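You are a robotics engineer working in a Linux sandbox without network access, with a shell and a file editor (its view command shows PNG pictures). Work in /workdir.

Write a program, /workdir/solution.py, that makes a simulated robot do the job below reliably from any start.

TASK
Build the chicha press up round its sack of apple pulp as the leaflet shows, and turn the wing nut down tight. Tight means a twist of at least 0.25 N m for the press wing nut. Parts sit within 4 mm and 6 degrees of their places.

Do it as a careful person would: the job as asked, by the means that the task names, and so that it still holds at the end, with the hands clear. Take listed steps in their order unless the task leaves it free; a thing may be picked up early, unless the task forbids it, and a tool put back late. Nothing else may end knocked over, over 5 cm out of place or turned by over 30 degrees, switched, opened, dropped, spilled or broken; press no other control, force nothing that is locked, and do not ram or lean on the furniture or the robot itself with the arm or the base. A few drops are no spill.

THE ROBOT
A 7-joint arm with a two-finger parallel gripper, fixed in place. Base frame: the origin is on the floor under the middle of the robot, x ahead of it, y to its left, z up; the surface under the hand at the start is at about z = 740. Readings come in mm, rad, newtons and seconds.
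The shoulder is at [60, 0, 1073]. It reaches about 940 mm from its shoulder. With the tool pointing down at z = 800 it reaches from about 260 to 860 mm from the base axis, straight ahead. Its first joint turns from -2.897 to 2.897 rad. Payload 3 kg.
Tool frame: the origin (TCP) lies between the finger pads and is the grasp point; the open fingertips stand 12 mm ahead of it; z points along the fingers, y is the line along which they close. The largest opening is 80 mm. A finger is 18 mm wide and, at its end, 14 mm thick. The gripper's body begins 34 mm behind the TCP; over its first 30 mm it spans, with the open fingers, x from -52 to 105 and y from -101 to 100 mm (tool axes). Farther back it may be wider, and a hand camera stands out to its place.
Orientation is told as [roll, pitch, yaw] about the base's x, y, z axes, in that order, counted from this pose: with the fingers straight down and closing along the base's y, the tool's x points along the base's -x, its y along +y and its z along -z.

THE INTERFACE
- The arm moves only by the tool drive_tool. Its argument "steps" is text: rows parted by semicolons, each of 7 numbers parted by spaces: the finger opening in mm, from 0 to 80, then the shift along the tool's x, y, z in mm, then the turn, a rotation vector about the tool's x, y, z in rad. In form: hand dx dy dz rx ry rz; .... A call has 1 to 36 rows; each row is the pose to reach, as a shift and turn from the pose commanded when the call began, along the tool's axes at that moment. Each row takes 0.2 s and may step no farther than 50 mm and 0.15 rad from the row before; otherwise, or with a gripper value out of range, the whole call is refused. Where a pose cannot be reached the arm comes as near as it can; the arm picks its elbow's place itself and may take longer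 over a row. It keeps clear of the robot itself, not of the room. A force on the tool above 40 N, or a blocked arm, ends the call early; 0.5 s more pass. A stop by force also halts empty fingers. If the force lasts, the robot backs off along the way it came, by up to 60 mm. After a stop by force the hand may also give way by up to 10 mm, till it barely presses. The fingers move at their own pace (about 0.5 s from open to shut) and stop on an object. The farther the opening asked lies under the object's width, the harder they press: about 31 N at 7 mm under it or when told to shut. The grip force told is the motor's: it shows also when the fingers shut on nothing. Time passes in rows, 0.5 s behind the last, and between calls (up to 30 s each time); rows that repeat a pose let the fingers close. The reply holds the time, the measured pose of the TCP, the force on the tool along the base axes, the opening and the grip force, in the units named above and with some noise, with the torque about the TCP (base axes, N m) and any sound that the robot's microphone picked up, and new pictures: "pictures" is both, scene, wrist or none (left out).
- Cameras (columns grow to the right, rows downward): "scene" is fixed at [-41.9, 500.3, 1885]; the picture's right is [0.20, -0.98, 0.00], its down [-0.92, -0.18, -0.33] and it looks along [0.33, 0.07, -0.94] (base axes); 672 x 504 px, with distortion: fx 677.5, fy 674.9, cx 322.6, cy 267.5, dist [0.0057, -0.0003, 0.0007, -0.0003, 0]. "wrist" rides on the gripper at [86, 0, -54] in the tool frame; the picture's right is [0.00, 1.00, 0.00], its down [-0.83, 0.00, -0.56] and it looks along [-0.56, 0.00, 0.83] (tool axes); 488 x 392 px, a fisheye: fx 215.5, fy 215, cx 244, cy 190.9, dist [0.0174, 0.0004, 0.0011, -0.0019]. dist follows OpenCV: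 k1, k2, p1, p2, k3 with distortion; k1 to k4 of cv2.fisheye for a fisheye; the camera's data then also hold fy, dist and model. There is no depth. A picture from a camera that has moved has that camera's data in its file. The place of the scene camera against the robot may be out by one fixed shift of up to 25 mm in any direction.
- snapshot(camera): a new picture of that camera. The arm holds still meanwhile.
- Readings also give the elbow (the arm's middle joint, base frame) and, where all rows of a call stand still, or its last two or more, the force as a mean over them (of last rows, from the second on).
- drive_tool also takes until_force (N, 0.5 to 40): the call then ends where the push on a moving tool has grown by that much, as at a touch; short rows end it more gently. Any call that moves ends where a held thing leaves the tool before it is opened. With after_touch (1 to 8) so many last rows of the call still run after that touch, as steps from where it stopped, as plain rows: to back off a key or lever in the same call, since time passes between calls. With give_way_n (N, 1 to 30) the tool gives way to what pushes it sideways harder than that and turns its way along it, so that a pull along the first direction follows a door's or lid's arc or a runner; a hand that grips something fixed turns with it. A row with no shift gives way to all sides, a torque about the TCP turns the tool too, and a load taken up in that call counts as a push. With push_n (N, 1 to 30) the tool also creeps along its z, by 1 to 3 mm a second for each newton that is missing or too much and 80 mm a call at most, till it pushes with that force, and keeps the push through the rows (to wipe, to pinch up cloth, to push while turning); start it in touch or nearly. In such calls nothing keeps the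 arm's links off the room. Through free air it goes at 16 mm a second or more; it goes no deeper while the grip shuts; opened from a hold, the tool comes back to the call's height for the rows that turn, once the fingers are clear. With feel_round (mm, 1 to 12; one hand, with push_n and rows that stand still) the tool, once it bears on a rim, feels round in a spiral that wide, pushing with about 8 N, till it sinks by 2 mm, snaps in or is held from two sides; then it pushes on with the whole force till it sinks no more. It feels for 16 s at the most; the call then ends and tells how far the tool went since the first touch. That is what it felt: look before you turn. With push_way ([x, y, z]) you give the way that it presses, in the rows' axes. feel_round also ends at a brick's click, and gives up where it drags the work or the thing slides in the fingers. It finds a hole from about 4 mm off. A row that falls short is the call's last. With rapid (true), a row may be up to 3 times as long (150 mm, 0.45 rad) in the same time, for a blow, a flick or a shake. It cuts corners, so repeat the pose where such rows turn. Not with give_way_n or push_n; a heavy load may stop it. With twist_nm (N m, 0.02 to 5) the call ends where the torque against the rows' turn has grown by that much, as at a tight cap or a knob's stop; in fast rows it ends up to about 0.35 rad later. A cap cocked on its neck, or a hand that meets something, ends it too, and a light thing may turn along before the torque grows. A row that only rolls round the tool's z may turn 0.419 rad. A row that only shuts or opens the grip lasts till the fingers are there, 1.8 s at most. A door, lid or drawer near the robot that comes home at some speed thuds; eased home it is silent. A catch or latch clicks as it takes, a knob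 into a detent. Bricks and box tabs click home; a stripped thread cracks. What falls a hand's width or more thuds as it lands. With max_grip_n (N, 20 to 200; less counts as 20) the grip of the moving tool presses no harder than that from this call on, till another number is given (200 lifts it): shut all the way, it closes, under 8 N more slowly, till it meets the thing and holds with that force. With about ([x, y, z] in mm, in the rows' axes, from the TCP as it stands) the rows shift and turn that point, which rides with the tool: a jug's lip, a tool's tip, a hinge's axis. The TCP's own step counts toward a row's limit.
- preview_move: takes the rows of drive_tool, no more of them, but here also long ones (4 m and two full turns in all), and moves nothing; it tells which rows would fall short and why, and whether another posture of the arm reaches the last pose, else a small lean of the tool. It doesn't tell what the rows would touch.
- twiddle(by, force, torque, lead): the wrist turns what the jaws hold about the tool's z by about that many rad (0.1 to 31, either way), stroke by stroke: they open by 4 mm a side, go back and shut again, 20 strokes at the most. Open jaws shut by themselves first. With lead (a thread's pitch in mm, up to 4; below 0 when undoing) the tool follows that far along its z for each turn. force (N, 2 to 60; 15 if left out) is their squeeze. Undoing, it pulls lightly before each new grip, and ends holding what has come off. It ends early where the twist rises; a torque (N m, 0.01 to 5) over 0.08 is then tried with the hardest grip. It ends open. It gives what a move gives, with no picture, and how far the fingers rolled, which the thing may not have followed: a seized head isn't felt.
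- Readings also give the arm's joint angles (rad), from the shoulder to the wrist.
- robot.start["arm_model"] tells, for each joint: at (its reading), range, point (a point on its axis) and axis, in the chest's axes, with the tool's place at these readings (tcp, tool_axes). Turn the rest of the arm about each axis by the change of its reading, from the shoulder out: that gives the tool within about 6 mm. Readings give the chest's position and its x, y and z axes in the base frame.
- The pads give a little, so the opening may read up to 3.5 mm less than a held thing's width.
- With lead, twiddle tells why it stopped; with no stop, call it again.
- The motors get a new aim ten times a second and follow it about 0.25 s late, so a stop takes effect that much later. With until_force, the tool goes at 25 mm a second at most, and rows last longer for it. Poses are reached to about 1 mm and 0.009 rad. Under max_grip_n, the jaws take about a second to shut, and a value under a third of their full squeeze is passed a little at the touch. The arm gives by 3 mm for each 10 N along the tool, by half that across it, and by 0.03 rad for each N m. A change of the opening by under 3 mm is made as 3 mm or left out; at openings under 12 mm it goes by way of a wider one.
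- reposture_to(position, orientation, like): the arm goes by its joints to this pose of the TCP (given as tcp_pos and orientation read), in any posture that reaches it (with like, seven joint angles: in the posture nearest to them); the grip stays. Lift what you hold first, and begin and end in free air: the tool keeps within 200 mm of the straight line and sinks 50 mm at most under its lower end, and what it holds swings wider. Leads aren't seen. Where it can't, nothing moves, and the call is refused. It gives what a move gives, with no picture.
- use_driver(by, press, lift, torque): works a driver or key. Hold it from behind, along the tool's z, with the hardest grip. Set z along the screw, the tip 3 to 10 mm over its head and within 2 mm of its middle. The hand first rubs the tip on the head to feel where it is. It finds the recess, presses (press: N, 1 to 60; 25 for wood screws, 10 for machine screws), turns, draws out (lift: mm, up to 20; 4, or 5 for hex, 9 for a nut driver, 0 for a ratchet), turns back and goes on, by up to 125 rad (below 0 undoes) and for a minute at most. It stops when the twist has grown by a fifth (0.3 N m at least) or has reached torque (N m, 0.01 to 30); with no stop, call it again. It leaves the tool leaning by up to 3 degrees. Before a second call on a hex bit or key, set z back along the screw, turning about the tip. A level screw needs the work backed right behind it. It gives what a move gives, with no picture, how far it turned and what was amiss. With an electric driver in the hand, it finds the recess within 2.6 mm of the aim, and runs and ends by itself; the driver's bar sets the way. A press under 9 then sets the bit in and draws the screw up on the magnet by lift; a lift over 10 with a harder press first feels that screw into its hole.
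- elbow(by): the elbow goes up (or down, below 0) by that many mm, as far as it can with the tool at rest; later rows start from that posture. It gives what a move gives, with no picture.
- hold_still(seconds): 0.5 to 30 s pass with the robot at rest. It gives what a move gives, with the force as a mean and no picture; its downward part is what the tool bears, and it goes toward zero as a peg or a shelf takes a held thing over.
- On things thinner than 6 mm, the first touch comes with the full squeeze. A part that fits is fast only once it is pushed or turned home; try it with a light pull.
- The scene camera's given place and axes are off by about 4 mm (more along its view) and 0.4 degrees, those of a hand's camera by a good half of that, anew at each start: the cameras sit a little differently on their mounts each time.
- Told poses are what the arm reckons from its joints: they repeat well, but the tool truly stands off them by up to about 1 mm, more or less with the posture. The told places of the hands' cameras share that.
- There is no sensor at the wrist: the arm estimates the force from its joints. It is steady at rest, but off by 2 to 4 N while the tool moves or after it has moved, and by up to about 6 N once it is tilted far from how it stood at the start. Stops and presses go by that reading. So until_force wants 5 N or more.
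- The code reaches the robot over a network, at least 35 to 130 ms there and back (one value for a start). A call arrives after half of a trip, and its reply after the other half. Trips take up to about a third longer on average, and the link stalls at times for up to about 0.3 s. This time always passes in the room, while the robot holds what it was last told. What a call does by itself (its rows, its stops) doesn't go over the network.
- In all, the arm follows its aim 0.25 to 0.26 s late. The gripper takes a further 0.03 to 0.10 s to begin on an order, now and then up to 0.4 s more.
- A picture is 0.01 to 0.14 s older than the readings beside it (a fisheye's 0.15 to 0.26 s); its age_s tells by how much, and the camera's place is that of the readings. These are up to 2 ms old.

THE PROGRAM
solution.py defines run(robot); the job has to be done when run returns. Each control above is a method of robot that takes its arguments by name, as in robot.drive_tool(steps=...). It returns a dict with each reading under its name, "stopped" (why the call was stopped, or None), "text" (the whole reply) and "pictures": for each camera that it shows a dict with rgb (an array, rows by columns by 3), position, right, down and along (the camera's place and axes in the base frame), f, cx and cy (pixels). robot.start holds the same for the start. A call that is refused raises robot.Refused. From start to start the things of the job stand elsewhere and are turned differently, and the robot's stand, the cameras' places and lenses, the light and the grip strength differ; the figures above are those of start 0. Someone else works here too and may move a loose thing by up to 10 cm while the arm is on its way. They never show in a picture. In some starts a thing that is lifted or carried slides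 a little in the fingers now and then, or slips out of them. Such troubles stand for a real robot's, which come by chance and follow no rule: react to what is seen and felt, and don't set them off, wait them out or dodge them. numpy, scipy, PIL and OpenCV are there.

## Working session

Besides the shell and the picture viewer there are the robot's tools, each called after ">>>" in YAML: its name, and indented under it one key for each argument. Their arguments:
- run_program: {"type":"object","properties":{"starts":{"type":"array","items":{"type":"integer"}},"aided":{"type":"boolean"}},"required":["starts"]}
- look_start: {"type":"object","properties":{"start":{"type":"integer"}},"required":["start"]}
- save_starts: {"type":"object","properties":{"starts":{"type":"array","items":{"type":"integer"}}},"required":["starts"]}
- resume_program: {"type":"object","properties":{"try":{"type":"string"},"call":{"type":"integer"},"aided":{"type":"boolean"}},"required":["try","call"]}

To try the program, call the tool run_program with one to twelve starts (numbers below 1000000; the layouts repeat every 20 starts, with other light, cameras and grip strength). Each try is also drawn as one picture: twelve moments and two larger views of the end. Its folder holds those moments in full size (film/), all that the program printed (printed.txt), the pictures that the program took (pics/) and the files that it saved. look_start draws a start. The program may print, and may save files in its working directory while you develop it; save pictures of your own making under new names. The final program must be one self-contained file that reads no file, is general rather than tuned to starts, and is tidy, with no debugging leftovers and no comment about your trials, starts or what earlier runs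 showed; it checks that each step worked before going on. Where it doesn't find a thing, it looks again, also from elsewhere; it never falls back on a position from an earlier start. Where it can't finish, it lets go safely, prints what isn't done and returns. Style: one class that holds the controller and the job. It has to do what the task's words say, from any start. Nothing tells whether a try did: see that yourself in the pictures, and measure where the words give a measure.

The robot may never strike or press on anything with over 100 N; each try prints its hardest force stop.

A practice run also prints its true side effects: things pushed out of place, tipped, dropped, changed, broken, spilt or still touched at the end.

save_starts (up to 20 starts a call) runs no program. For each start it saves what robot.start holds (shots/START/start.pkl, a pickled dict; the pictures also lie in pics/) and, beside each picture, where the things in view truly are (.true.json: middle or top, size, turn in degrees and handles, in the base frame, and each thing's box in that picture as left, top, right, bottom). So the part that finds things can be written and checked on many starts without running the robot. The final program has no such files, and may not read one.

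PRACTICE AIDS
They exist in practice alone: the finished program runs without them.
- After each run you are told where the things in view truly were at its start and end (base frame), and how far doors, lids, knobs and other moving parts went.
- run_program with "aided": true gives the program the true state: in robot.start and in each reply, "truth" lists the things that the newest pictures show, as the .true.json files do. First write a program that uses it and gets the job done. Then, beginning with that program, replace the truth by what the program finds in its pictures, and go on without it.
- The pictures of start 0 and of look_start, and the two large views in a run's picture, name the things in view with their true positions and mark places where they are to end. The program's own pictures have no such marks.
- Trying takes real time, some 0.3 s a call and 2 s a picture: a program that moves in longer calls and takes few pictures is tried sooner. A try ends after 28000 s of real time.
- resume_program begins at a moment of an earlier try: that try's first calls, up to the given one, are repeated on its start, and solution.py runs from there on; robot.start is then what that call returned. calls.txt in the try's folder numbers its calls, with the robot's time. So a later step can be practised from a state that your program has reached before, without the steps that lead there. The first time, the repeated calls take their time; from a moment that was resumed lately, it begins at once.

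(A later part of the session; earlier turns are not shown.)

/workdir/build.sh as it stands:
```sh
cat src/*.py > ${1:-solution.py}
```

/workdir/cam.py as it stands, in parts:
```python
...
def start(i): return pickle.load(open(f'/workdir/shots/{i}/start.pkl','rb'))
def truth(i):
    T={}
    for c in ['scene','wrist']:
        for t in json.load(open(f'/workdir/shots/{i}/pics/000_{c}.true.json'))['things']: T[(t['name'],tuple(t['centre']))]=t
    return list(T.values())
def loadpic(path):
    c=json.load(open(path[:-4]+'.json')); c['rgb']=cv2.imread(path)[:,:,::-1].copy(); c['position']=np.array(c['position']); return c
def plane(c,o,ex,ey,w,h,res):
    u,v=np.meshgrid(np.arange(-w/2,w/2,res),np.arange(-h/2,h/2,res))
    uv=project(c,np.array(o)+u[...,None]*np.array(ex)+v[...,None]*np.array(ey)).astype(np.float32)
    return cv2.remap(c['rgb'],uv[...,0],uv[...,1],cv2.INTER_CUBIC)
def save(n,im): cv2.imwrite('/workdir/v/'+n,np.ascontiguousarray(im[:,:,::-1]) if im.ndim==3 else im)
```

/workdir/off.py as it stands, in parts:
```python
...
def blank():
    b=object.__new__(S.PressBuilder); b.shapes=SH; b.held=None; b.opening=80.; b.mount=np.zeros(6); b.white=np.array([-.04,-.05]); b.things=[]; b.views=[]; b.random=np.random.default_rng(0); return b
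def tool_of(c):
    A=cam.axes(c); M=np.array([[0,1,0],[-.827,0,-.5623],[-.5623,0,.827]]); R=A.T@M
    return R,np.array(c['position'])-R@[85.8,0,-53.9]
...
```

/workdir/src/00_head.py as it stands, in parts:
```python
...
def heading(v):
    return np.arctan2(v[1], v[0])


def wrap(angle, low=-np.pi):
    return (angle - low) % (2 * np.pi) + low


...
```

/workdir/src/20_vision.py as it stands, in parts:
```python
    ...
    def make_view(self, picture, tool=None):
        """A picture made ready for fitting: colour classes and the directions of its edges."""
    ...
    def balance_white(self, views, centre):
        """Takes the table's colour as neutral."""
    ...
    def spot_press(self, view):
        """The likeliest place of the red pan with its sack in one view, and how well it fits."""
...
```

View /workdir/start0/pics/000_scene.png

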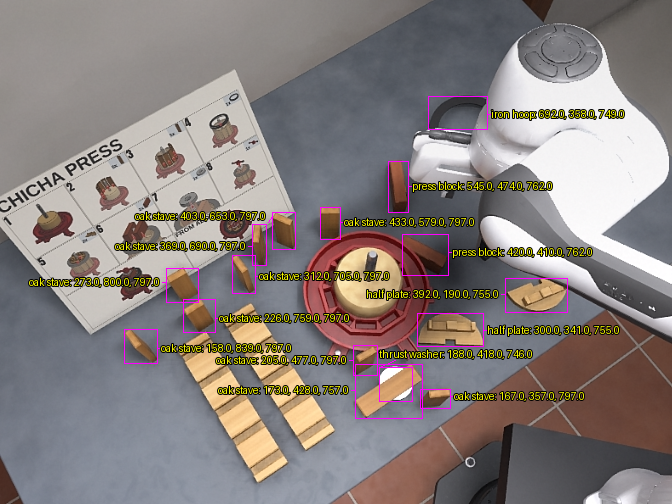

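```bash
cd /workdir && ls runs runs/* v shots/0 shots/0/pics; python -c "
import cam,json
s=cam.start(0)
print(s.keys())
print(json.dumps(s['arm_model']))
print(s['text'][:1500])
for t in cam.truth(0): print(t)
"
```

```text
runs:
002_start17
004_start17
005_start17
006_start13
006_start17
007_start17
008_start17
009_start17

runs/002_start17:
pics

runs/004_start17:
calls.txt
film
film.png
pics
printed.txt
solution.py

runs/005_start17:
calls.txt
film
film.png
log.pkl
pics
printed.txt
solution.py

runs/006_start13:
calls.txt
film
film.png
log.pkl
pics
printed.txt
solution.py

runs/006_start17:
calls.txt
film
film.png
log.pkl
pics
printed.txt
solution.py

runs/007_start17:
calls.txt
film
film.png
pics
printed.txt
solution.py

runs/008_start17:
calls.txt
film
film.png
pics
printed.txt
solution.py

runs/009_start17:
calls.txt
film
film.png
log.pkl
pics
printed.txt
solution.py

shots/0:
pics
start.pkl

shots/0/pics:
000_scene.json
000_scene.png
000_scene.true.json
000_wrist.json
000_wrist.png
000_wrist.true.json

v:
a.png
b.png
m0.png
m1.png
m2.png
m3.png
m4.png
dict_keys(['stopped', 'text', 'time', 'tcp_pos', 'orientation', 'contact_force', 'wrist_torque', 'grip_width', 'grip_force', 'joint angles', 'elbow', 'chest position', 'chest axes', 'pictures', 'arm_model'])
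{"at": [0.83147, -0.23108, 0.03822, 2.18777, 0.00942, 1.18421, 0.86516], "range": [[-2.86234, 2.86234], [-1.72788, 1.72788], [-2.86234, 2.86234], [0.10472, 3.03687], [-2.86234, 2.86234], [-0.57596, 3.12414], [-3.64774, 2.07694]], "point": [[60.0, 0.0, 0.0], [60.0, 0.0, 0.0], [11.2, -53.5, 307.6], [63.0, 7.9, 326.5], [313.2, 302.8, 258.4], [313.2, 302.8, 258.4], [370.4, 369.9, 151.4]], "axis": [[0.0, 0.0, 1.0], [-0.7389, 0.6738, 0.0], [-0.1544, -0.1693, 0.9734], [-0.7634, 0.6459, -0.0088], [0.6009, 0.7051, -0.3765], [-0.7611, 0.6486, 0.0], [0.0005, 0.0005, -1.0]], "slides": [false, false, false, false, false, false, false], "tcp": [370.4, 369.9, 51.4], "tool_axes": [[-1.0, 0.0001, -0.0005], [0.0001, 1.0, 0.0005], [0.0005, 0.0005, -1.0]]}
time: 0.0
tcp_pos: [370.4, 370.0, 1124.5]
orientation: [-0.001, 0.0, 0.0]
contact_force: [0.0, 0.0, 0.0]
wrist_torque: [0.0, 0.0, 0.0]
grip_width: 79.9
grip_force: 0.0
joint angles: [0.831, -0.23, 0.038, 2.189, 0.009, 1.183, 0.866]
elbow: [63.0, 7.8, 1399.0]
chest position: [0.0, -0.1, 1073.0]
chest axes: [[1.0, 0.0, 0.0], [0.0, 1.0, 0.0], [0.0, 0.0, 1.0]]
{'name': 'oak stave', 'centre': [205.0, 477.0, 797.0], 'size': [32.0, 11.0, 115.0], 'yaw': -48.0, 'tilt': 0, 'foot_top_z': [740.0, 855.0], 'box': [289, 2, 336, 37]}
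{'name': 'oak stave', 'centre': [403.0, 653.0, 797.0], 'size': [32.0, 11.0, 115.0], 'yaw': -103.0, 'tilt': 0, 'foot_top_z': [740.0, 855.0], 'box': [361, 122, 401, 152]}
{'name': 'oak stave', 'centre': [273.0, 800.0, 797.0], 'size': [32.0, 11.0, 115.0], 'yaw': -46.0, 'tilt': 0, 'foot_top_z': [740.0, 855.0], 'box': [415, 72, 464, 107]}
{'name': 'oak stave', 'centre': [312.0, 705.0, 797.0], 'size': [32.0, 11.0, 115.0], 'yaw': -133.0, 'tilt': 0, 'foot_top_z': [740.0, 855.0], 'box': [388, 85, 430, 114]}
{'name': 'oak stave', 'centre': [433.0, 579.0, 797.0], 'size': [32.0, 11.0, 115.0], 'yaw': -78.0, 'tilt': 0, 'foot_top_z': [740.0, 855.0], 'box': [331, 133, 367, 163]}
{'name': 'oak stave', 'centre': [226.0, 759.0, 797.0], 'size': [32.0, 11.0, 115.0], 'yaw': 136.0, 'tilt': 0, 'foot_top_z': [740.0, 855.0], 'box': [403, 41, 460, 88]}
{'name': 'oak stave', 'centre': [167.0, 357.0, 797.0], 'size': [32.0, 11.0, 115.0], 'yaw': 107.0, 'tilt': 0, 'foot_top_z': [740.0, 855.0], 'box': [220, -22, 248, 9]}
{'name': 'oak stave', 'centre': [369.0, 690.0, 797.0], 'size': [32.0, 11.0, 115.0], 'yaw': -172.0, 'tilt': 0, 'foot_top_z': [740.0, 855.0], 'box': [379, 107, 418, 141]}
{'name': 'oak stave', 'centre': [173.0, 428.0, 757.0], 'size': [32.0, 11.0, 115.0], 'yaw': 44.0, 'tilt': 90, 'foot_top_z': [752.0, 763.0], 'box': [247, -21, 315, 35]}
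{'name': 'oak stave', 'centre': [158.0, 839.0, 797.0], 'size': [32.0, 11.0, 115.0], 'yaw': -129.0, 'tilt': 0, 'foot_top_z': [740.0, 855.0], 'box': [427, 21, 474, 70]}
{'name': 'iron hoop', 'centre': [692.0, 358.0, 749.0], 'size': [155.0, 155.0, 19.0], 'yaw': 15.0, 'tilt': 0, 'foot_top_z': [740.0, 759.0], 'box': [210, 201, 268, 248]}
{'name': 'half plate', 'centre': [300.0, 341.0, 755.0], 'size': [111.0, 55.0, 31.0], 'yaw': -81.0, 'tilt': 0, 'foot_top_z': [740.0, 771.0], 'box': [196, 51, 257, 85]}
{'name': 'press block', 'centre': [545.0, 474.0, 762.0], 'size': [22.0, 84.0, 45.0], 'yaw': -73.0, 'tilt': 0, 'foot_top_z': [740.0, 785.0], 'box': [279, 162, 297, 203]}
{'name': 'half plate', 'centre': [392.0, 190.0, 755.0], 'size': [111.0, 55.0, 31.0], 'yaw': 124.0, 'tilt': 0, 'foot_top_z': [740.0, 771.0], 'box': [139, 101, 188, 144]}
{'name': 'press block', 'centre': [420.0, 410.0, 762.0], 'size': [22.0, 84.0, 45.0], 'yaw': 161.0, 'tilt': 0, 'foot_top_z': [740.0, 785.0], 'box': [241, 117, 286, 145]}
{'name': 'thrust washer', 'centre': [188.0, 418.0, 746.0], 'size': [56.0, 53.0, 12.0], 'yaw': 127.0, 'tilt': 0, 'foot_top_z': [740.0, 752.0], 'box': [255, -1, 289, 29]}
```

```bash
cd /workdir && ls runs/006_start13/pics | head -50; cat runs/006_start13/solution.py; cat runs/009_start17/solution.py | tail -40; cat runs/009_start17/printed.txt | cut -c1-260
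```

```text
000_scene.json
000_scene.png
000_wrist.json
000_wrist.png
004_wrist.json
004_wrist.png
006_wrist.json
006_wrist.png
008_wrist.json
008_wrist.png
010_wrist.json
010_wrist.png
013_wrist.json
013_wrist.png
015_wrist.json
015_wrist.png
017_wrist.json
017_wrist.png
019_wrist.json
019_wrist.png
022_wrist.json
022_wrist.png
024_wrist.json
024_wrist.png
026_wrist.json
026_wrist.png
029_wrist.json
029_wrist.png
031_wrist.json
031_wrist.png
033_wrist.json
033_wrist.png
035_wrist.json
035_wrist.png
038_wrist.json
038_wrist.png
040_wrist.json
040_wrist.png
042_wrist.json
042_wrist.png
045_wrist.json
045_wrist.png
047_wrist.json
047_wrist.png
import numpy as np, pickle, time
from scipy.spatial.transform import Rotation as Rot
R0=np.diag([-1.,1,-1])
def rz(a): return Rot.from_rotvec([0,0,a]).as_matrix()
def ry(a): return Rot.from_rotvec([0,a,0]).as_matrix()
class X:
    def __init__(s,robot):
        s.r=robot; s.log=[]; s.take(robot.start); s.g=80
    def take(s,o):
        s.o=o; s.p=np.array(o['tcp_pos'],float); s.R=Rot.from_euler('xyz',o['orientation']).as_matrix()@R0
        s.log.append(o); return o
    def go(s,p,R=None,g=None,step=40,hold=0,**kw):
        R=s.R if R is None else R
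        if g is not None: s.g=g
        d=s.R.T@(np.array(p,float)-s.p); w=Rot.from_matrix(s.R.T@R).as_rotvec()
        n=int(max(1,np.ceil(np.linalg.norm(d)/step),np.ceil(np.linalg.norm(w)/.14)))
        rows=[np.r_[s.g,d*k/n,w*k/n] for k in list(range(1,n+1))+[n]*hold]
        o=s.take(s.r.drive_tool(steps=';'.join(' '.join('%.4f'%v for v in r) for r in rows),**kw))
        print('go',np.round(p,1),'err',np.round(s.p-p,1),np.round(Rot.from_matrix(s.R@R.T).as_rotvec(),3),'F',o['contact_force'],o['stopped'],'t',o['time'],'g',o['grip_width'],o['grip_force'],o['joint angles'])
        return o
    def snap(s,cam='wrist'):
        o=s.r.snapshot(camera=cam); o['pose']=(s.p,s.R); s.log.append(o); return o
    def save(s): pickle.dump(s.log,open('log.pkl','wb'))
CAM=np.array([86,0,-54.])
def look(x,T,dist,pitch,yaw,off=34,up=None):
    R=rz(yaw)@ry(-np.radians(pitch))@R0
    a=np.radians(off); d=R@np.array([-np.sin(a),0,np.cos(a)])
    p=np.array(T)-dist*d-R@CAM
    if up: 
        x.go([*x.p[:2],up]); x.go([*p[:2],up],R)
    x.go(p,R,hold=1); x.snap()
def run(robot):
    x=X(robot)
    if robot.start['tcp_pos'][1]<0:
        pl=lambda y,s: np.array([745+s*.5,y,740+s*.866])
        x.go([600,100,1080],R0)
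        for y in [320,222,123,25]: look(x,pl(y,225),135,26,0)
        for y in [25,123,222,320]: look(x,pl(y,140),135,22,0)
        for y in [270,75,90]: look(x,pl(y,50),150,4,0)
        for y in [320,222,123,25]: look(x,pl(y,225),100,10,0,off=15)
        for y in [25,123,222,320]: look(x,pl(y,140),110,10,0,off=15)
        look(x,pl(80,50),120,0,0,off=12)
    else:
        c=np.array([580,222,0.])
        for yaw in [0,-1.2,1.2,2.4]:
            R=rz(yaw)@R0
            x.go(c+[0,0,1000]-rz(yaw)@np.array([-10,0,0]),R,hold=1); x.snap()
        x.go(x.p+[0,0,50]); x.go([600,-100,1050],R0)
        look(x,[682,-218,750],170,0,0,off=0,up=950)
        look(x,[682,-218,750],170,0,0,off=34,up=950)
        for yaw in [0,-1.5,1.5]:
            look(x,[518,-205,755],115,0,yaw,off=0,up=900)
            look(x,[518,-205,755],135,0,yaw,off=36)
        look(x,[518,-205,755],135,25,0,off=34,up=900)
        for yaw in [0.5,-1.05,2.05]:
            look(x,[381,-256,755],115,0,yaw,off=0,up=900)
            look(x,[381,-256,755],135,0,yaw,off=36)
        look(x,[381,-256,755],140,25,0.5,off=34,up=900)
        look(x,[377,177,750],150,0,0,off=0,up=950)
        look(x,[580,222,800],230,25,-1.2+np.pi/2+1.2,off=34,up=1050)
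        look(x,[580,222,930],150,35,np.pi/2,off=34,up=1050)
    x.save()
        o=s.r.snapshot(camera=cam); o['pose']=(s.p,s.R); s.log.append(o); return o
    def save(s): pickle.dump(s.log,open('log.pkl','wb'))
def run(robot):
    x=X(robot)
    c=np.array([579.9,220.2,0.])
    def touch(p,d,name,R=None,step=2.,back=True):
        x.go(p,R,hold=1); o=x.go(np.array(p)+d,R,step=max(step,np.linalg.norm(d)/34),until_force=5)
        q=x.R.T@(c+[0,0,970.2]-x.p)
        print('>>>',name,'spindle in tool',np.round(q,1),'p',np.round(x.p-c,1),bool(o['stopped']),o['contact_force'])
        if back: x.go(p,R)
    x.go(c+[0,0,1050],R0,g=0)
    P=lambda tx,ty,b: c+[tx,-ty,970.2-b]
    for tx,b in ((-50,60),(-38,60),(-50,85),(34,85),(55,85),(75,85),(95,85),(95,58)):
        x.go([*x.p[:2],995],R0); x.go(P(tx,55,-25),R0)
        touch(P(tx,55,b),[0,55,0],f'side b={b} {tx}',R0,2.5)
    x.go([*x.p[:2],995],R0)
    R=rz(np.pi/2)@R0
    x.go(c+[0,-103,1000],R)
    touch(c+[0,-103,830],[0,0,-30],'rim',R,1)
    touch(c+[0,-82,835],[0,0,-30],'decagon',R,1)
    x.go(c+[0,-103,1000],R); x.go(c+[-32,-48,1000],R0)
    touch(c+[-32,-48,895],[0,0,-30],'sack',R0,1)
    x.go([*x.p[:2],1050],R0)
    R=rz(np.radians(-74+90))@R0
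    x.go([475,328,1050],R,g=50); x.go([475,328,880],R,hold=1); x.snap(); x.go([475,328,853],R,hold=1); x.snap()
    x.go(x.p,R,g=0,hold=2); x.snap(); z0=x.p[2]
    x.go([475,328,1000],R); x.snap()
    R=R0
    q=c+[-64.5,0,0]
    x.go(q+[0,0,1000],R); x.go(q+[0,0,z0+80],R,hold=1); x.snap()
    touch(q+[0,0,z0+76],[0,0,-40],f'floor {z0}',R,1.2,back=False); x.snap()
    zf=x.p[2]
    for h in (3,15):
        for d in ([-6,0,0],[6,0,0],[0,6,0],[0,-6,0]):
            if h==3 or d[1]: touch(q+[0,0,zf+h],d,f'wall {h} {d}',R,.4); x.snap()
    x.go(q+[0,0,zf+12],R,hold=1); x.go(x.p,R,g=44,hold=3); x.snap()
    x.go(q+[0,0,1050],R,g=80); x.snap()
    for yaw in (0,1.2,2.4):
        x.go([450,600,1250],rz(yaw)@R0); x.snap('scene')
    x.save()
go [ 579.9  220.2 1050. ] err [ 0.7 -0.3  0.1] [-0.001  0.003  0.002] F [0.9, 0.2, -0.7] None t 1.2 g 0.0 23.6 [0.396, 0.073, 0.003, 2.033, 0.0, 1.038, 0.4]
go [580.6 219.9 995. ] err [-0.4  0.  -0.2] [-0.002 -0.     0.002] F [0.7, -0.4, 0.7] None t 2.1 g 0.0 24.1 [0.393, 0.136, 0.007, 2.103, -0.002, 0.904, 0.4]
go [529.9 165.2 995.2] err [-0.6 -0.1 -0.7] [ 0.005 -0.007 -0.005] F [0.8, -0.6, 0.4] None t 3.1 g 0.0 23.9 [0.358, -0.054, -0.019, 2.347, 0.002, 0.84, 0.342]
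go [529.9 165.2 910.2] err [-0.1  0.5  0.7] [-0.002  0.002  0.003] F [0.5, 0.0, 0.3] None t 4.5 g 0.0 23.9 [0.353, 0.108, -0.014, 2.398, 0.0, 0.637, 0.337]
go [529.9 220.2 910.2] err [  0.1 -24.    0.5] [-0.002  0.002  0.002] F [-0.3, -1.7, 0.2] stopped in row 14: the force on the tool changed by as much as was asked; the commanded pose now lies on the row's line, as far along as the tool got t 7.9 g 0.0 23.6 [0.
>>> side b=60 -50 spindle in tool [-49.8  23.8 -59.6] p [-49.9 -24.  910.7] True [-0.3, -1.7, 0.2]
go [529.9 165.2 910.2] err [-0.7  0.3 -0.6] [0.    0.    0.002] F [1.0, 2.0, -0.4] None t 8.7 g 0.0 23.6 [0.349, 0.108, -0.01, 2.402, 0.003, 0.632, 0.335]
go [529.2 165.5 995. ] err [ 0.5 -0.5  0.8] [ 0.002 -0.    -0.005] F [0.7, -0.4, -2.8] None t 9.8 g 0.0 23.9 [0.346, -0.052, -0.007, 2.339, 0.0, 0.853, 0.342]
go [541.9 165.2 995.2] err [ 0.2 -0.4 -0.7] [-0.     0.002  0.004] F [-0.5, -0.2, -1.0] None t 10.6 g 0.0 23.5 [0.34, -0.016, -0.01, 2.3, 0.002, 0.86, 0.325]
go [541.9 165.2 910.2] err [0.2 0.4 0.2] [ 0.     0.002 -0.005] F [0.5, -0.2, 0.1] None t 12.0 g 0.0 24.0 [0.337, 0.138, -0.007, 2.358, 0.003, 0.648, 0.332]
go [541.9 220.2 910.2] err [  0.2 -23.5   0.2] [ 0.002  0.002 -0.005] F [-1.1, -2.6, -0.6] stopped in row 15: the force on the tool changed by as much as was asked; the commanded pose now lies on the row's line, as far along as the tool got t 15.4 g 0.0 24.3 [
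>>> side b=60 -38 spindle in tool [-37.6  23.8 -59.8] p [-37.8 -23.5 910.4] True [-1.1, -2.6, -0.6]
go [541.9 165.2 910.2] err [-0.1  0.4  0.2] [-0.003 -0.004  0.005] F [0.0, 1.1, 0.9] None t 16.2 g 0.0 23.6 [0.335, 0.136, -0.003, 2.363, -0.007, 0.641, 0.333]
go [541.8 165.6 995. ] err [-0.2 -0.2 -0.8] [0.002 0.    0.003] F [0.9, -0.4, -0.4] None t 17.4 g 0.0 23.3 [0.332, -0.019, -0.002, 2.304, 0.002, 0.855, 0.326]
go [529.9 165.2 995.2] err [ 0.1 -0.4  0.3] [-0.002  0.002 -0.007] F [1.1, -0.4, -0.3] None t 18.3 g 0.0 24.0 [0.335, -0.049, 0.003, 2.337, -0.002, 0.857, 0.346]
go [529.9 165.2 885.2] err [-0.1 -0.1 -0.2] [ 0.003 -0.002  0.005] F [0.9, 0.1, -0.5] None t 19.7 g 0.0 24.1 [0.328, 0.166, 0.009, 2.407, 0.003, 0.565, 0.328]
go [529.9 220.2 885.2] err [  0.3 -23.7   0. ] [ 0.005 -0.002  0.005] F [0.2, -2.1, -0.9] stopped in row 15: the force on the tool changed by as much as was asked; the commanded pose now lies on the row's line, as far along as the tool got t 23.2 g 0.0 24.2 [0
>>> side b=85 -50 spindle in tool [-50.   23.9 -84.8] p [-49.7 -23.7 885.2] True [0.2, -2.1, -0.9]
go [529.9 165.2 885.2] err [ 0.1 -0.2 -0.2] [-0.007  0.    -0.003] F [1.4, 0.2, 0.0] None t 24.0 g 0.0 24.0 [0.332, 0.166, 0.007, 2.405, -0.012, 0.572, 0.353]
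go [530. 165. 995.] err [-0.2 -0.1  0.7] [ 0.     0.    -0.003] F [0.7, -0.1, -1.9] None t 25.2 g 0.0 23.7 [0.325, -0.051, 0.012, 2.339, 0.002, 0.853, 0.34]
go [613.9 165.2 995.2] err [0.4 0.7 0.2] [ 0.     0.003 -0.003] F [-0.8, -0.3, -0.8] None t 26.4 g 0.0 23.9 [0.297, 0.175, -0.007, 2.047, 0.003, 0.923, 0.291]
go [613.9 165.2 885.2] err [-0.6 -0.3 -0.8] [-0.002 -0.004  0.006] F [0.7, -0.4, -0.6] None t 27.7 g 0.0 23.8 [0.295, 0.351, -0.003, 2.122, -0.003, 0.665, 0.288]
go [613.9 220.2 885.2] err [ 0.8 -1.1  0.7] [0.005 0.002 0.005] F [0.6, 0.2, 0.1] stopped in row 23: the force on the tool changed by as much as was asked; the commanded pose now lies on the row's line, as far along as the tool got t 33.2 g 0.0 23.8 [0.354, 0.
>>> side b=85 34 spindle in tool [ 35.    1.7 -84.2] p [ 34.8  -1.1 885.9] True [0.6, 0.2, 0.1]
go [613.9 165.2 885.2] err [-0.8  0.7 -0.2] [-0.002 -0.005 -0.003] F [0.6, 0.4, 0.9] None t 34.2 g 0.0 23.9 [0.293, 0.349, -0.002, 2.124, -0.003, 0.665, 0.298]
go [613.1 165.9 995. ] err [ 0.  -0.7  0.4] [ 0.     0.004 -0.003] F [0.3, -0.2, -1.3] None t 35.4 g 0.0 24.1 [0.29, 0.169, 0.002, 2.054, 0.0, 0.92, 0.295]
go [634.9 165.2 995.2] err [ 0.8  0.  -0.9] [ 0.     0.004 -0.005] F [-0.1, 0.5, -1.3] None t 36.3 g 0.0 23.9 [0.281, 0.232, -0.002, 1.969, 0.002, 0.944, 0.283]
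go [634.9 165.2 885.2] err [ 0.  -0.2  1.3] [-0.003 -0.005  0.005] F [0.9, 0.1, -0.5] None t 37.7 g 0.0 24.0 [0.281, 0.396, 0.0, 2.042, -0.005, 0.7, 0.279]
go [634.9 220.2 885.2] err [  0.2 -11.8   0. ] [0.005 0.    0.005] F [-0.5, -1.8, -0.2] stopped in row 20: the force on the tool changed by as much as was asked; the commanded pose now lies on the row's line, as far along as the tool got t 42.2 g 0.0 23.8 [0.3
>>> side b=85 55 spindle in tool [ 55.1  12.5 -84.9] p [ 55.2 -11.8 885.2] True [-0.5, -1.8, -0.2]
go [634.9 165.2 885.2] err [ 0.  -0.6 -0.4] [-0.005  0.004 -0.002] F [0.8, 0.1, -1.2] None t 43.1 g 0.0 23.4 [0.279, 0.401, 0.0, 2.037, -0.005, 0.707, 0.286]
go [634.9 164.6 995. ] err [-0.9 -0.3  0.4] [-0.002 -0.004 -0.002] F [1.1, -0.6, -1.6] None t 44.3 g 0.0 24.1 [0.276, 0.223, 0.003, 1.981, -0.005, 0.935, 0.284]
go [654.9 165.2 995.2] err [ 0.9  0.7 -0.3] [ 0.005  0.001 -0.001] F [-1.4, -1.0, -1.0] None t 45.1 g 0.0 23.4 [0.267, 0.284, 0.003, 1.892, 0.005, 0.965, 0.269]
go [654.9 165.2 885.2] err [-0.7 -0.5 -0.4] [-0.004  0.002 -0.002] F [-0.2, -0.5, 0.1] None t 46.4 g 0.0 23.7 [0.269, 0.447, 0.002, 1.962, -0.005, 0.735, 0.276]
go [654.9 220.2 885.2] err [ -0.3 -19.3   0. ] [0.    0.    0.002] F [0.2, -1.3, 0.7] stopped in row 17: the force on the tool changed by as much as was asked; the commanded pose now lies on the row's line, as far along as the tool got t 50.5 g 0.0 24.4 [0.311
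>>> side b=85 75 spindle in tool [ 74.7  19.4 -85. ] p [ 74.7 -19.3 885.2] True [0.2, -1.3, 0.7]
go [654.9 165.2 885.2] err [0.  0.3 0.6] [0.002 0.    0.005] F [1.1, 1.2, 0.0] None t 51.2 g 0.0 23.9 [0.264, 0.447, 0.007, 1.962, -0.002, 0.733, 0.267]
go [654.9 165.5 995. ] err [ 0.1 -0.7 -0.4] [-0.    -0.004 -0.005] F [-0.4, 0.8, -0.4] None t 52.4 g 0.0 23.9 [0.264, 0.279, 0.007, 1.902, -0.003, 0.955, 0.278]
go [674.9 165.2 995.2] err [-0.1  0.9 -0.2] [-0.004  0.004  0.003] F [-1.1, 0.3, 0.0] None t 53.2 g 0.0 23.8 [0.258, 0.34, 0.007, 1.808, -0.007, 0.997, 0.265]
go [674.9 165.2 885.2] err [-0.5 -0.3  0.6] [ 0.     0.    -0.005] F [0.9, 0.5, -0.2] None t 54.5 g 0.0 24.0 [0.255, 0.494, 0.007, 1.883, -0.005, 0.766, 0.271]
go [674.9 220.2 885.2] err [  0.7 -19.2   0.4] [ 0.002 -0.002  0.003] F [0.5, -2.4, -0.3] stopped in row 17: the force on the tool changed by as much as was asked; the commanded pose now lies on the row's line, as far along as the tool got t 58.4 g 0.0 23.5 [0
>>> side b=85 95 spindle in tool [ 95.5  19.7 -84.8] p [ 95.7 -19.2 885.6] True [0.5, -2.4, -0.3]
go [674.9 165.2 885.2] err [-0.9  0.3 -0.1] [0.002 0.    0.   ] F [0.4, -1.0, -1.4] None t 59.2 g 0.0 23.9 [0.255, 0.494, 0.009, 1.883, -0.005, 0.763, 0.267]
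go [674.  165.5 995. ] err [ 0.2 -0.7 -0.6] [ 0.     0.    -0.002] F [0.4, 0.1, -0.5] None t 60.4 g 0.0 23.7 [0.253, 0.337, 0.01, 1.819, -0.005, 0.988, 0.269]
go [674.9 165.2 995.2] err [0.5 0.4 0.4] [ 0.     0.    -0.002] F [0.3, -1.0, -1.5] None t 61.1 g 0.0 24.1 [0.253, 0.339, 0.01, 1.812, -0.005, 0.991, 0.269]
go [674.9 165.2 912.2] err [ 0.  -0.2  0.1] [ 0.     0.    -0.002] F [-0.5, -0.1, 0.6] None t 62.5 g 0.0 24.4 [0.251, 0.45, 0.012, 1.873, -0.009, 0.819, 0.271]
go [674.9 220.2 912.2] err [ -0.1 -18.9  -0.3] [0.    0.    0.007] F [0.0, -1.6, -0.1] stopped in row 17: the force on the tool changed by as much as was asked; the commanded pose now lies on the row's line, as far along as the tool got t 66.6 g 0.0 23.8 [0.29
>>> side b=58 95 spindle in tool [ 94.8  19.6 -58.3] p [ 94.9 -18.9 911.9] True [0.0, -1.6, -0.1]
go [674.9 165.2 912.2] err [-0.8 -0.1  0. ] [ 0.002 -0.002  0.   ] F [0.6, 0.1, -0.8] None t 67.3 g 0.0 24.0 [0.25, 0.449, 0.014, 1.878, -0.007, 0.813, 0.265]
go [674.1 165.1 995. ] err [ 0.3  0.  -0.5] [ 0.     0.    -0.001] F [1.3, 0.9, 0.1] None t 68.5 g 0.0 24.2 [0.248, 0.337, 0.016, 1.817, -0.007, 0.988, 0.267]
go [ 579.9  117.2 1000. ] err [-0.5  0.7  1.2] [-0.007  0.002  0.001] F [2.1, -0.1, -0.9] None t 71.5 g 0.0 23.5 [0.093, 0.038, 0.133, 2.211, -0.014, 0.894, -1.339]
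go [579.9 117.2 830. ] err [ 0.5  1.2 -0.6] [ 0.005  0.002 -0.002] F [0.3, 0.7, 0.2] None t 73.3 g 0.0 23.9 [0.101, 0.379, 0.113, 2.276, -0.079, 0.492, -1.293]
go [579.9 117.2 800. ] err [ 0.3  0.4 19.7] [0.009 0.    0.   ] F [0.6, 0.2, -0.1] stopped in row 14: the force on the tool changed by as much as was asked; the commanded pose now lies on the row's line, as far along as the tool got t 76.6 g 0.0 24.2 [0.099, 0
>>> rim spindle in tool [-104.     0.3 -149.6] p [ 3.000e-01 -1.026e+02  8.197e+02] True [0.6, 0.2, -0.1]
go [579.9 117.2 830. ] err [-0.3 -0.4 -0.7] [-0.004  0.002  0.   ] F [1.6, -0.6, -1.0] None t 77.3 g 0.0 24.0 [0.106, 0.377, 0.108, 2.279, -0.091, 0.492, -1.285]
go [579.9 138.2 835. ] err [0.6 0.2 0.1] [-0.004  0.002  0.   ] F [0.7, -1.4, 0.3] None t 78.3 g 0.0 24.0 [0.136, 0.375, 0.117, 2.258, -0.094, 0.515, -1.243]
go [579.9 138.2 805. ] err [ 0.5 -0.2 17.4] [-0.004  0.002  0.   ] F [0.6, -0.2, 2.0] stopped in row 17: the force on the tool changed by as much as was asked; the commanded pose now lies on the row's line, as far along as the tool got t 82.2 g 0.0 24.0 [0.138
>>> decagon spindle in tool [ -81.6    0.8 -148.1] p [ 5.000e-01 -8.220e+01  8.224e+02] True [0.6, -0.2, 2.0]
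go [579.9 138.2 835. ] err [-0.5  0.  -0.2] [ 0.002 -0.007  0.   ] F [1.2, -0.4, -1.4] None t 83.0 g 0.0 24.0 [0.131, 0.372, 0.122, 2.269, -0.093, 0.497, -1.246]
go [ 579.9  117.2 1000. ] err [ 0.1 -0.1  0.3] [0.005 0.004 0.   ] F [0.8, 0.6, -1.1] None t 84.7 g 0.0 24.3 [0.073, 0.042, 0.147, 2.211, -0.002, 0.892, -1.349]
go [ 547.9  172.2 1000. ] err [ 0.2  0.2 -0.1] [-0.005 -0.004 -0.009] F [1.5, -1.4, -0.7] None t 87.7 g 0.0 23.7 [0.152, -0.003, 0.19, 2.269, -0.007, 0.874, 0.354]
go [547.9 172.2 895. ] err [ 0.1  0.1 -0.7] [-0.002 -0.     0.004] F [1.0, 0.7, 0.0] None t 89.1 g 0.0 24.2 [0.157, 0.194, 0.18, 2.337, -0.063, 0.616, 0.382]
go [547.9 172.2 865. ] err [ 0.   0.  12.4] [-0.002 -0.     0.004] F [0.2, 0.8, 1.7] stopped in row 20: the force on the tool changed by as much as was asked; the commanded pose now lies on the row's line, as far along as the tool got t 93.6 g 0.0 24.0 [0.161,
>>> sack spindle in tool [-32.2  47.7 -92.9] p [-32.  -48.  877.4] True [0.2, 0.8, 1.7]
go [547.9 172.2 895. ] err [ 0.   0.5 -0.6] [ 0.004  0.002 -0.002] F [0.9, 0.9, -0.2] None t 94.4 g 0.0 24.3 [0.154, 0.194, 0.182, 2.337, -0.054, 0.614, 0.379]
go [ 547.9  172.7 1050. ] err [ 0.1 -0.3  0.8] [ 0.004 -0.    -0.002] F [1.3, 0.0, -1.5] None t 95.8 g 0.0 24.0 [0.147, -0.07, 0.19, 2.204, 0.019, 1.004, 0.326]
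go [ 475  328 1050] err [-1.1 -0.4 -1.5] [-0.006  0.002  0.004] F [2.2, -0.7, 0.0] None t 97.3 g 49.8 0.1 [0.309, -0.035, 0.358, 2.166, 0.009, 1.012, 0.38]
go [475 328 880] err [1.2 0.3 0.4] [ 0.001 -0.002  0.002] F [1.1, 0.2, 0.5] None t 99.1 g 49.8 0.0 [0.335, 0.264, 0.326, 2.295, -0.15, 0.6, 0.492]
go [475 328 853] err [-0.6  0.7  0.4] [ 0.001 -0.002  0.004] F [0.7, 0.8, -0.4] None t 100.2 g 49.8 0.1 [0.351, 0.325, 0.305, 2.299, -0.19, 0.539, 0.522]
go [474.4 328.7 853.4] err [ 0.1 -0.2  0. ] [ 0.001 -0.002 -0.003] F [0.1, 0.3, -0.5] None t 101.5 g 31.2 31.8 [0.351, 0.323, 0.304, 2.299, -0.188, 0.539, 0.527]
go [ 475  328 1000] err [ 0.4 -0.9 -0.1] [-0.002  0.003 -0.005] F [1.8, 0.3, -2.2] None t 102.9 g 31.3 32.5 [0.307, 0.031, 0.361, 2.227, -0.014, 0.888, 0.403]
go [ 515.4  220.2 1000. ] err [0.5 0.5 0. ] [0.004 0.002 0.005] F [0.3, 1.1, -1.7] None t 104.2 g 31.3 31.7 [0.199, -0.035, 0.25, 2.306, 0.017, 0.869, 0.431]
go [515.4 220.2 933.4] err [ 0.  -0.6 -0.5] [-0.003 -0.004 -0.005] F [0.7, 0.2, -1.3] None t 105.3 g 31.3 31.9 [0.201, 0.084, 0.248, 2.365, -0.04, 0.695, 0.483]
go [515.4 220.2 929.4] err [0.  0.4 0. ] [0.004 0.002 0.003] F [0.7, 0.2, 0.2] None t 106.4 g 31.3 32.2 [0.201, 0.091, 0.25, 2.363, -0.03, 0.689, 0.468]
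go [515.4 220.2 889.4] err [ 0.7  0.3 13.8] [-0.002  0.004  0.003] F [0.2, -0.2, 0.9] stopped in row 24: the force on the tool changed by as much as was asked; the commanded pose now lies on the row's line, as far along as the tool got t 111.8 g 31.3 32.1 [0.2
>>> floor 853.4 spindle in tool [-63.5  -0.6 -67.3] p [-6.380e+01  3.000e-01  9.032e+02] True [0.2, -0.2, 0.9]
go [515.4 220.2 906.2] err [ 0.  -0.6  0.1] [ 0.003 -0.004 -0.005] F [0.9, 0.3, -1.5] None t 112.8 g 31.3 31.8 [0.202, 0.14, 0.243, 2.379, -0.052, 0.625, 0.492]
go [509.4 220.2 906.2] err [0.4 0.5 0.1] [-0.002 -0.007  0.002] F [4.2, 0.7, -0.9] None t 116.5 g 31.2 32.4 [0.208, 0.127, 0.246, 2.395, -0.059, 0.62, 0.499]
>>> wall 3 [-6, 0, 0] spindle in tool [-70.5  -0.8 -63.4] p [-7.010e+01  5.000e-01  9.063e+02] False [4.2, 0.7, -0.9]
go [515.4 220.2 906.2] err [-1.6  0.1 -0.2] [ 0.002  0.014 -0.   ] F [-2.1, 0.6, -0.9] None t 117.3 g 31.3 32.1 [0.202, 0.141, 0.246, 2.37, -0.044, 0.646, 0.48]
go [515.4 220.2 906.2] err [ 0.8  0.  -0.1] [-0.002  0.     0.   ] F [-2.2, 1.8, 0.1] None t 118.3 g 31.2 31.9 [0.206, 0.143, 0.241, 2.37, -0.061, 0.634, 0.494]
go [521.4 220.2 906.2] err [-1.6 -0.1 -0.2] [-0.003  0.     0.   ] F [-0.7, -0.9, -0.6] stopped in row 14: the force on the tool changed by as much as was asked; the commanded pose now lies on the row's line, as far along as the tool got t 121.8 g 31.2 32.3 [0
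>>> wall 3 [6, 0, 0] spindle in tool [-60.1  -0.1 -64.2] p [-6.01e+01 -1.00e-01  9.06e+02] True [-0.7, -0.9, -0.6]
go [515.4 220.2 906.2] err [ 0.8 -0.2  0.7] [ 0.    -0.014  0.   ] F [3.3, -1.4, -0.9] None t 122.6 g 31.2 31.9 [0.208, 0.136, 0.241, 2.381, -0.068, 0.616, 0.501]
go [515.4 220.2 906.2] err [-0.2  0.4 -0.5] [-0.002  0.007  0.   ] F [2.2, -0.2, -0.5] None t 123.6 g 31.2 32.5 [0.204, 0.143, 0.243, 2.37, -0.056, 0.639, 0.49]
go [515.4 226.2 906.2] err [-0.6 -4.9 -0.3] [-0.006  0.004 -0.002] F [1.7, -0.8, -0.3] stopped in row 10: the force on the tool changed by as much as was asked; the commanded pose now lies on the row's line, as far along as the tool got t 126.1 g 31.2 32.6 [0.
>>> wall 3 [0, 6, 0] spindle in tool [-64.8  -1.4 -64.6] p [-65.1   1.1 905.9] True [1.7, -0.8, -0.3]
go [515.4 220.2 906.2] err [-0.1 -0.5  0.4] [ 0.009  0.002 -0.   ] F [0.7, 1.0, -2.1] None t 126.8 g 31.2 31.7 [0.201, 0.14, 0.244, 2.375, -0.042, 0.628, 0.478]
go [515.4 220.2 906.2] err [ 0.   0.9 -0.9] [-0.002 -0.002 -0.   ] F [0.2, -1.5, 0.0] None t 127.9 g 31.2 32.0 [0.208, 0.143, 0.243, 2.374, -0.063, 0.63, 0.497]
go [515.4 214.2 906.2] err [-0.1  4.4 -0.2] [ 0.012 -0.002  0.   ] F [0.9, 1.4, -0.6] stopped in row 12: the force on the tool changed by as much as was asked; the commanded pose now lies on the row's line, as far along as the tool got t 130.8 g 31.2 32.0 [0.1
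>>> wall 3 [0, -6, 0] spindle in tool [-64.7   2.4 -64. ] p [-64.6  -1.6 906. ] True [0.9, 1.4, -0.6]
go [515.4 220.2 906.2] err [ 0.3 -0.1 -0.2] [-0.007  0.002  0.002] F [0.1, 1.9, 0.1] None t 131.5 g 31.2 32.3 [0.208, 0.143, 0.241, 2.37, -0.066, 0.637, 0.497]
go [515.4 220.2 918.2] err [0.1 0.  0.4] [-0.005 -0.     0.001] F [-0.3, -0.2, -2.3] None t 132.6 g 31.2 31.8 [0.206, 0.117, 0.244, 2.367, -0.052, 0.667, 0.489]
go [515.4 226.2 918.2] err [ 0.3 -4.2  0.1] [-0.007  0.    -0.002] F [-0.2, -1.6, -0.6] stopped in row 13: the force on the tool changed by as much as was asked; the commanded pose now lies on the row's line, as far along as the tool got t 135.8 g 31.2 32.4 [0
>>> wall 15 [0, 6, 0] spindle in tool [-64.2  -2.  -51.9] p [-64.2   1.8 918.3] True [-0.2, -1.6, -0.6]
go [515.4 220.2 918.2] err [-0.9  0.8  0.3] [ 0.004 -0.004  0.   ] F [1.3, 0.3, -0.8] None t 136.6 g 31.2 31.9 [0.204, 0.112, 0.246, 2.374, -0.042, 0.654, 0.483]
go [515.4 220.2 918.2] err [ 0.3 -0.5 -0.2] [0.007 0.    0.   ] F [0.2, 2.0, 0.2] None t 137.6 g 31.2 32.1 [0.201, 0.113, 0.244, 2.372, -0.035, 0.656, 0.473]
go [515.4 214.2 918.2] err [0.  3.3 0. ] [0.007 0.002 0.002] F [-0.8, 2.6, -1.3] stopped in row 14: the force on the tool changed by as much as was asked; the commanded pose now lies on the row's line, as far along as the tool got t 141.1 g 31.2 32.4 [0.199, 0
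>>> wall 15 [0, -6, 0] spindle in tool [-64.4   2.9 -52.1] p [-64.5  -2.7 918.2] True [-0.8, 2.6, -1.3]
go [515.4 220.2 918.2] err [ 0.7 -0.4  0. ] [-0.014  0.004  0.   ] F [0.4, -0.8, -1.3] None t 141.9 g 31.2 31.8 [0.208, 0.119, 0.241, 2.361, -0.063, 0.675, 0.497]
go [515.4 220.2 915.2] err [-0.4 -0.9 -0.7] [-0.002 -0.002 -0.   ] F [1.5, -0.4, 1.0] None t 142.9 g 31.2 32.1 [0.206, 0.12, 0.243, 2.374, -0.054, 0.649, 0.489]
go [515.  219.3 914.5] err [-0.5  0.8  0.9] [ 0.004  0.003 -0.   ] F [1.0, 0.3, 0.3] None t 144.3 g 44.2 0.0 [0.202, 0.119, 0.244, 2.374, -0.038, 0.654, 0.478]
go [ 515.4  220.2 1050. ] err [-0.2  0.3 -0.3] [ 0.005 -0.002  0.001] F [0.7, -0.2, -1.5] None t 145.7 g 80.0 0.0 [0.199, -0.106, 0.246, 2.248, 0.037, 0.993, 0.422]
go [ 450  600 1250] err [  2.7 -17.4 -10.9] [-0.002  0.    -0.003] F [0.6, -0.1, -0.3] None t 149.1 g 80.0 0.0 [0.846, 0.78, 0.414, 0.48, -0.305, 1.911, 1.047]
go [ 450  600 1250] err [  1.3 -16.2 -10.4] [ 1.000e-03 -2.000e-03 -1.001e+00] F [1.0, 0.6, -0.8] None t 150.1 g 80.0 0.0 [0.857, 0.789, 0.401, 0.463, -0.3, 1.916, 0.845]
go [ 450  600 1250] err [  0.1 -14.4  -9.4] [ 0.008  0.002 -1.719] F [0.4, -0.9, 0.3] None t 153.1 g 80.0 0.1 [0.871, 0.775, 0.353, 0.478, -0.26, 1.902, 0.36]
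```

```bash
cd /workdir && python -c "
import cam,glob,numpy as np,cv2
fs=sorted(glob.glob('runs/006_start13/pics/*wrist.png'))[1:]
cs=[cam.loadpic(f) for f in fs]
ims=[]
for k,(y,s) in zip([11,12,13,14,18,17,16,15],[(320,225),(222,225),(123,225),(25,225),(320,140),(222,140),(123,140),(25,140)]):
    o=np.array([745+s*.5,y,740+s*.866]); ims.append(cam.plane(cs[k],o,[0,-1,0],[-.5,0,-.866],110,110,0.3))
cam.save('a.png',np.vstack([np.hstack(ims[:4]),np.hstack(ims[4:])]))
"
```

```text
(no output)
```

View /workdir/v/a.png

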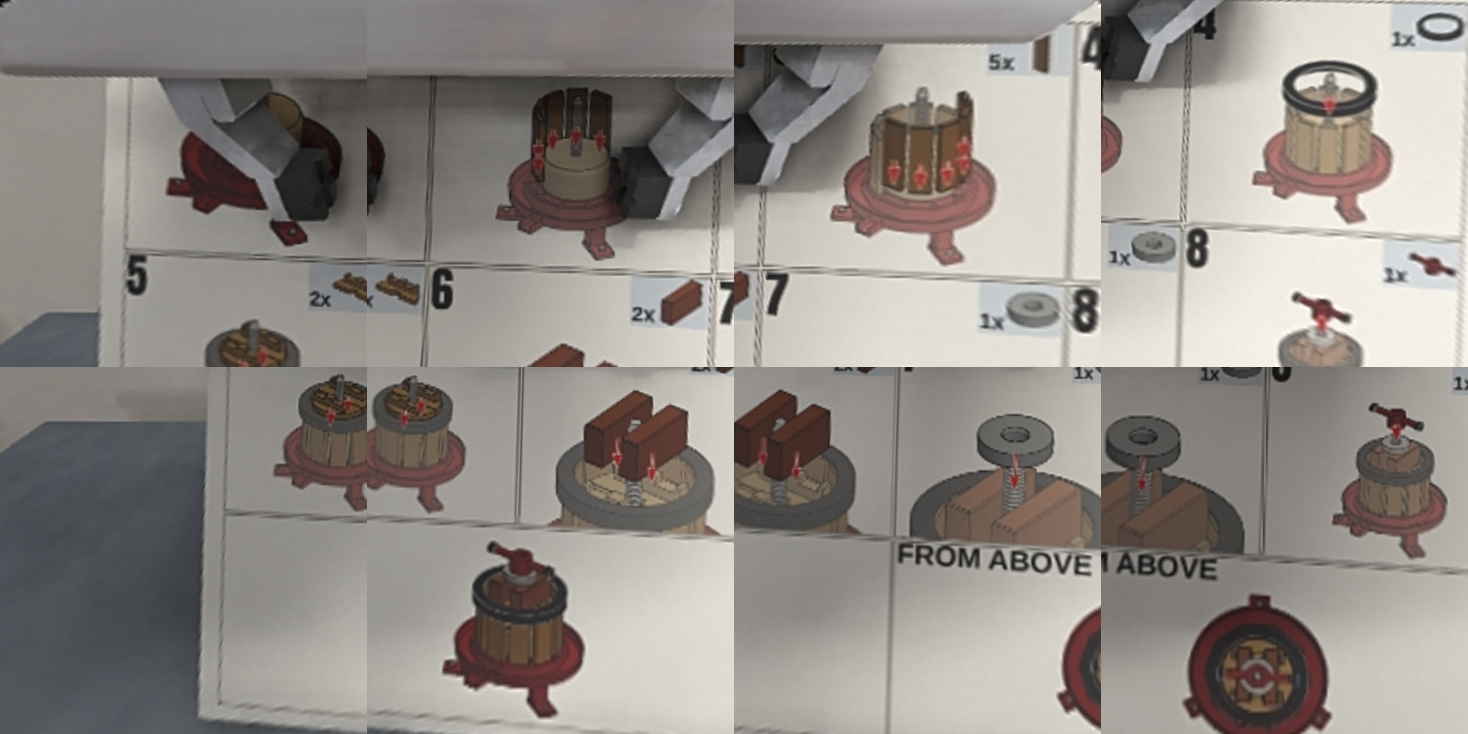

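```bash
cd /workdir && cat > t2.py <<'E'
from off import *
for i in range(20):
    s=cam.start(i); b=blank(); T=cam.truth(i)+cam.truth(i+20)
    out=[]
    for c in ('wrist','scene'):
        p=s['pictures'][c]; v=b.make_view(p,tool_of(p) if c=='wrist' else None); b.balance_white([v],s['tcp_pos'])
        t=time.time(); sc,at=b.spot_press(v); out.append((round(float(sc),2),None if at is None else at[:2].round().tolist()))
    at=np.array(max(out,key=lambda o:o[0])[1]); 
    P=np.array([t['centre'][:2] for t in T]); d=P-[60,0]; a0=heading(at-[60,0])
    az=np.degrees(wrap(np.arctan2(d[:,1],d[:,0])-a0)); r=np.hypot(*d.T)
    print(i,out,'tcp',np.round(s['tcp_pos']),'press az %.0f r %.0f | az %.0f..%.0f r %.0f..%.0f far %.0f'%(np.degrees(a0),np.linalg.norm(at-[60,0]),az.min(),az.max(),r.min(),r.max(),np.hypot(*(P-at).T).max()),min(t['foot_top_z'][0] for t in T),s['chest position'])
print(s['pictures']['wrist']['right'],s['pictures']['wrist']['position'])
E
python t2.py
```

```text
0 [(0.76, [330.0, 492.0]), (0.88, [312.0, 498.0])] tcp [ 370.  370. 1124.] press az 63 r 558 | az -34..20 r 373..845 far 405 740.0 [0.0, -0.1, 1073.0]
1 [(0.59, [582.0, 222.0]), (0.11, [533.0, 293.0])] tcp [ 461.  160. 1138.] press az 23 r 567 | az -48..39 r 325..880 far 423 740.0 [-0.1, 0.0, 1072.9]
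2 [(0.59, [624.0, 216.0]), (0.09, [579.0, 45.0])] tcp [ 476.  266. 1091.] press az 21 r 604 | az -50..36 r 430..866 far 477 740.0 [0.0, 0.0, 1073.1]
3 [(0.27, [468.0, 228.0]), (0.88, [492.0, 234.0])] tcp [ 206.  403. 1119.] press az 28 r 491 | az -74..41 r 334..809 far 512 740.0 [-0.1, -0.1, 1073.0]
4 [(0.12, [520.0, 316.0]), (0.35, [504.0, 360.0])] tcp [ 529.  -60. 1094.] press az 39 r 572 | az -62..29 r 358..830 far 527 740.0 [-0.2, 0.1, 1073.0]
5 [(0.47, [396.0, 408.0]), (0.94, [372.0, 420.0])] tcp [ 436.  194. 1155.] press az 53 r 523 | az -53..43 r 384..794 far 514 740.0 [-0.1, -0.0, 1073.0]
6 [(0.55, [564.0, 264.0]), (0.16, [588.0, 300.0])] tcp [ 417.  247. 1175.] press az 28 r 569 | az -46..34 r 362..798 far 465 740.0 [-0.0, -0.0, 1073.0]
7 [(0.76, [492.0, 276.0]), (0.94, [492.0, 252.0])] tcp [ 527.  159. 1157.] press az 30 r 500 | az -51..41 r 308..832 far 414 740.0 [-0.0, -0.1, 1072.9]
8 [(0.56, [392.0, 484.0]), (0.82, [402.0, 504.0])] tcp [ 393.  148. 1158.] press az 56 r 609 | az -44..37 r 397..846 far 428 740.0 [0.1, -0.1, 1072.9]
9 [(0.75, [312.0, -528.0]), (0.19, [316.0, -520.0])] tcp [ 203. -347. 1084.] press az -64 r 585 | az -43..30 r 373..895 far 454 739.0 [0.1, 0.1, 1072.8]
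10 [(0.94, [480.0, 276.0]), (0.59, [468.0, 300.0])] tcp [ 431.  289. 1180.] press az 33 r 503 | az -67..21 r 297..797 far 494 740.0 [-0.1, -0.2, 1073.1]
11 [(0.38, [546.0, -264.0]), (0.94, [576.0, -240.0])] tcp [ 326. -434. 1086.] press az -25 r 569 | az -39..30 r 375..832 far 479 740.0 [-0.0, -0.1, 1073.0]
12 [(0.75, [384.0, 420.0]), (0.82, [384.0, 432.0])] tcp [ 389.  324. 1182.] press az 53 r 540 | az -50..41 r 349..793 far 458 740.0 [-0.1, 0.0, 1073.0]
13 [(0.69, [516.0, -36.0]), (0.81, [516.0, -24.0])] tcp [ 376. -240. 1113.] press az -3 r 457 | az -43..52 r 242..709 far 427 740.0 [-0.0, 0.0, 1073.1]
14 [(0.59, [516.0, 360.0]), (0.88, [528.0, 324.0])] tcp [ 190.  476. 1106.] press az 35 r 569 | az -40..39 r 420..818 far 438 740.0 [0.1, -0.0, 1073.1]
15 [(0.25, [486.0, 300.0]), (0.64, [492.0, 300.0])] tcp [ 536.   80. 1121.] press az 35 r 526 | az -44..37 r 234..876 far 430 740.0 [0.0, 0.2, 1073.0]
16 [(0.28, [432.0, 260.0]), (0.47, [408.0, 240.0])] tcp [ 267.  460. 1181.] press az 35 r 423 | az -52..39 r 202..743 far 413 740.0 [-0.1, -0.0, 1073.0]
17 [(0.7, [576.0, 228.0]), (0.59, [576.0, 216.0])] tcp [ 487.  199. 1103.] press az 24 r 564 | az -63..33 r 363..852 far 523 740.0 [0.1, 0.1, 1072.9]
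18 [(0.25, [396.0, 408.0]), (0.26, [504.0, 300.0])] tcp [ 383.   -6. 1160.] press az 34 r 536 | az -47..34 r 294..883 far 416 740.0 [0.0, 0.1, 1072.9]
19 [(0.94, [492.0, -252.0]), (0.7, [492.0, -240.0])] tcp [ 473. -246. 1189.] press az -30 r 500 | az -57..45 r 334..778 far 475 740.0 [0.1, -0.1, 1073.1]
[0. 1. 0.] [ 387.  -246.5 1243.6]
```

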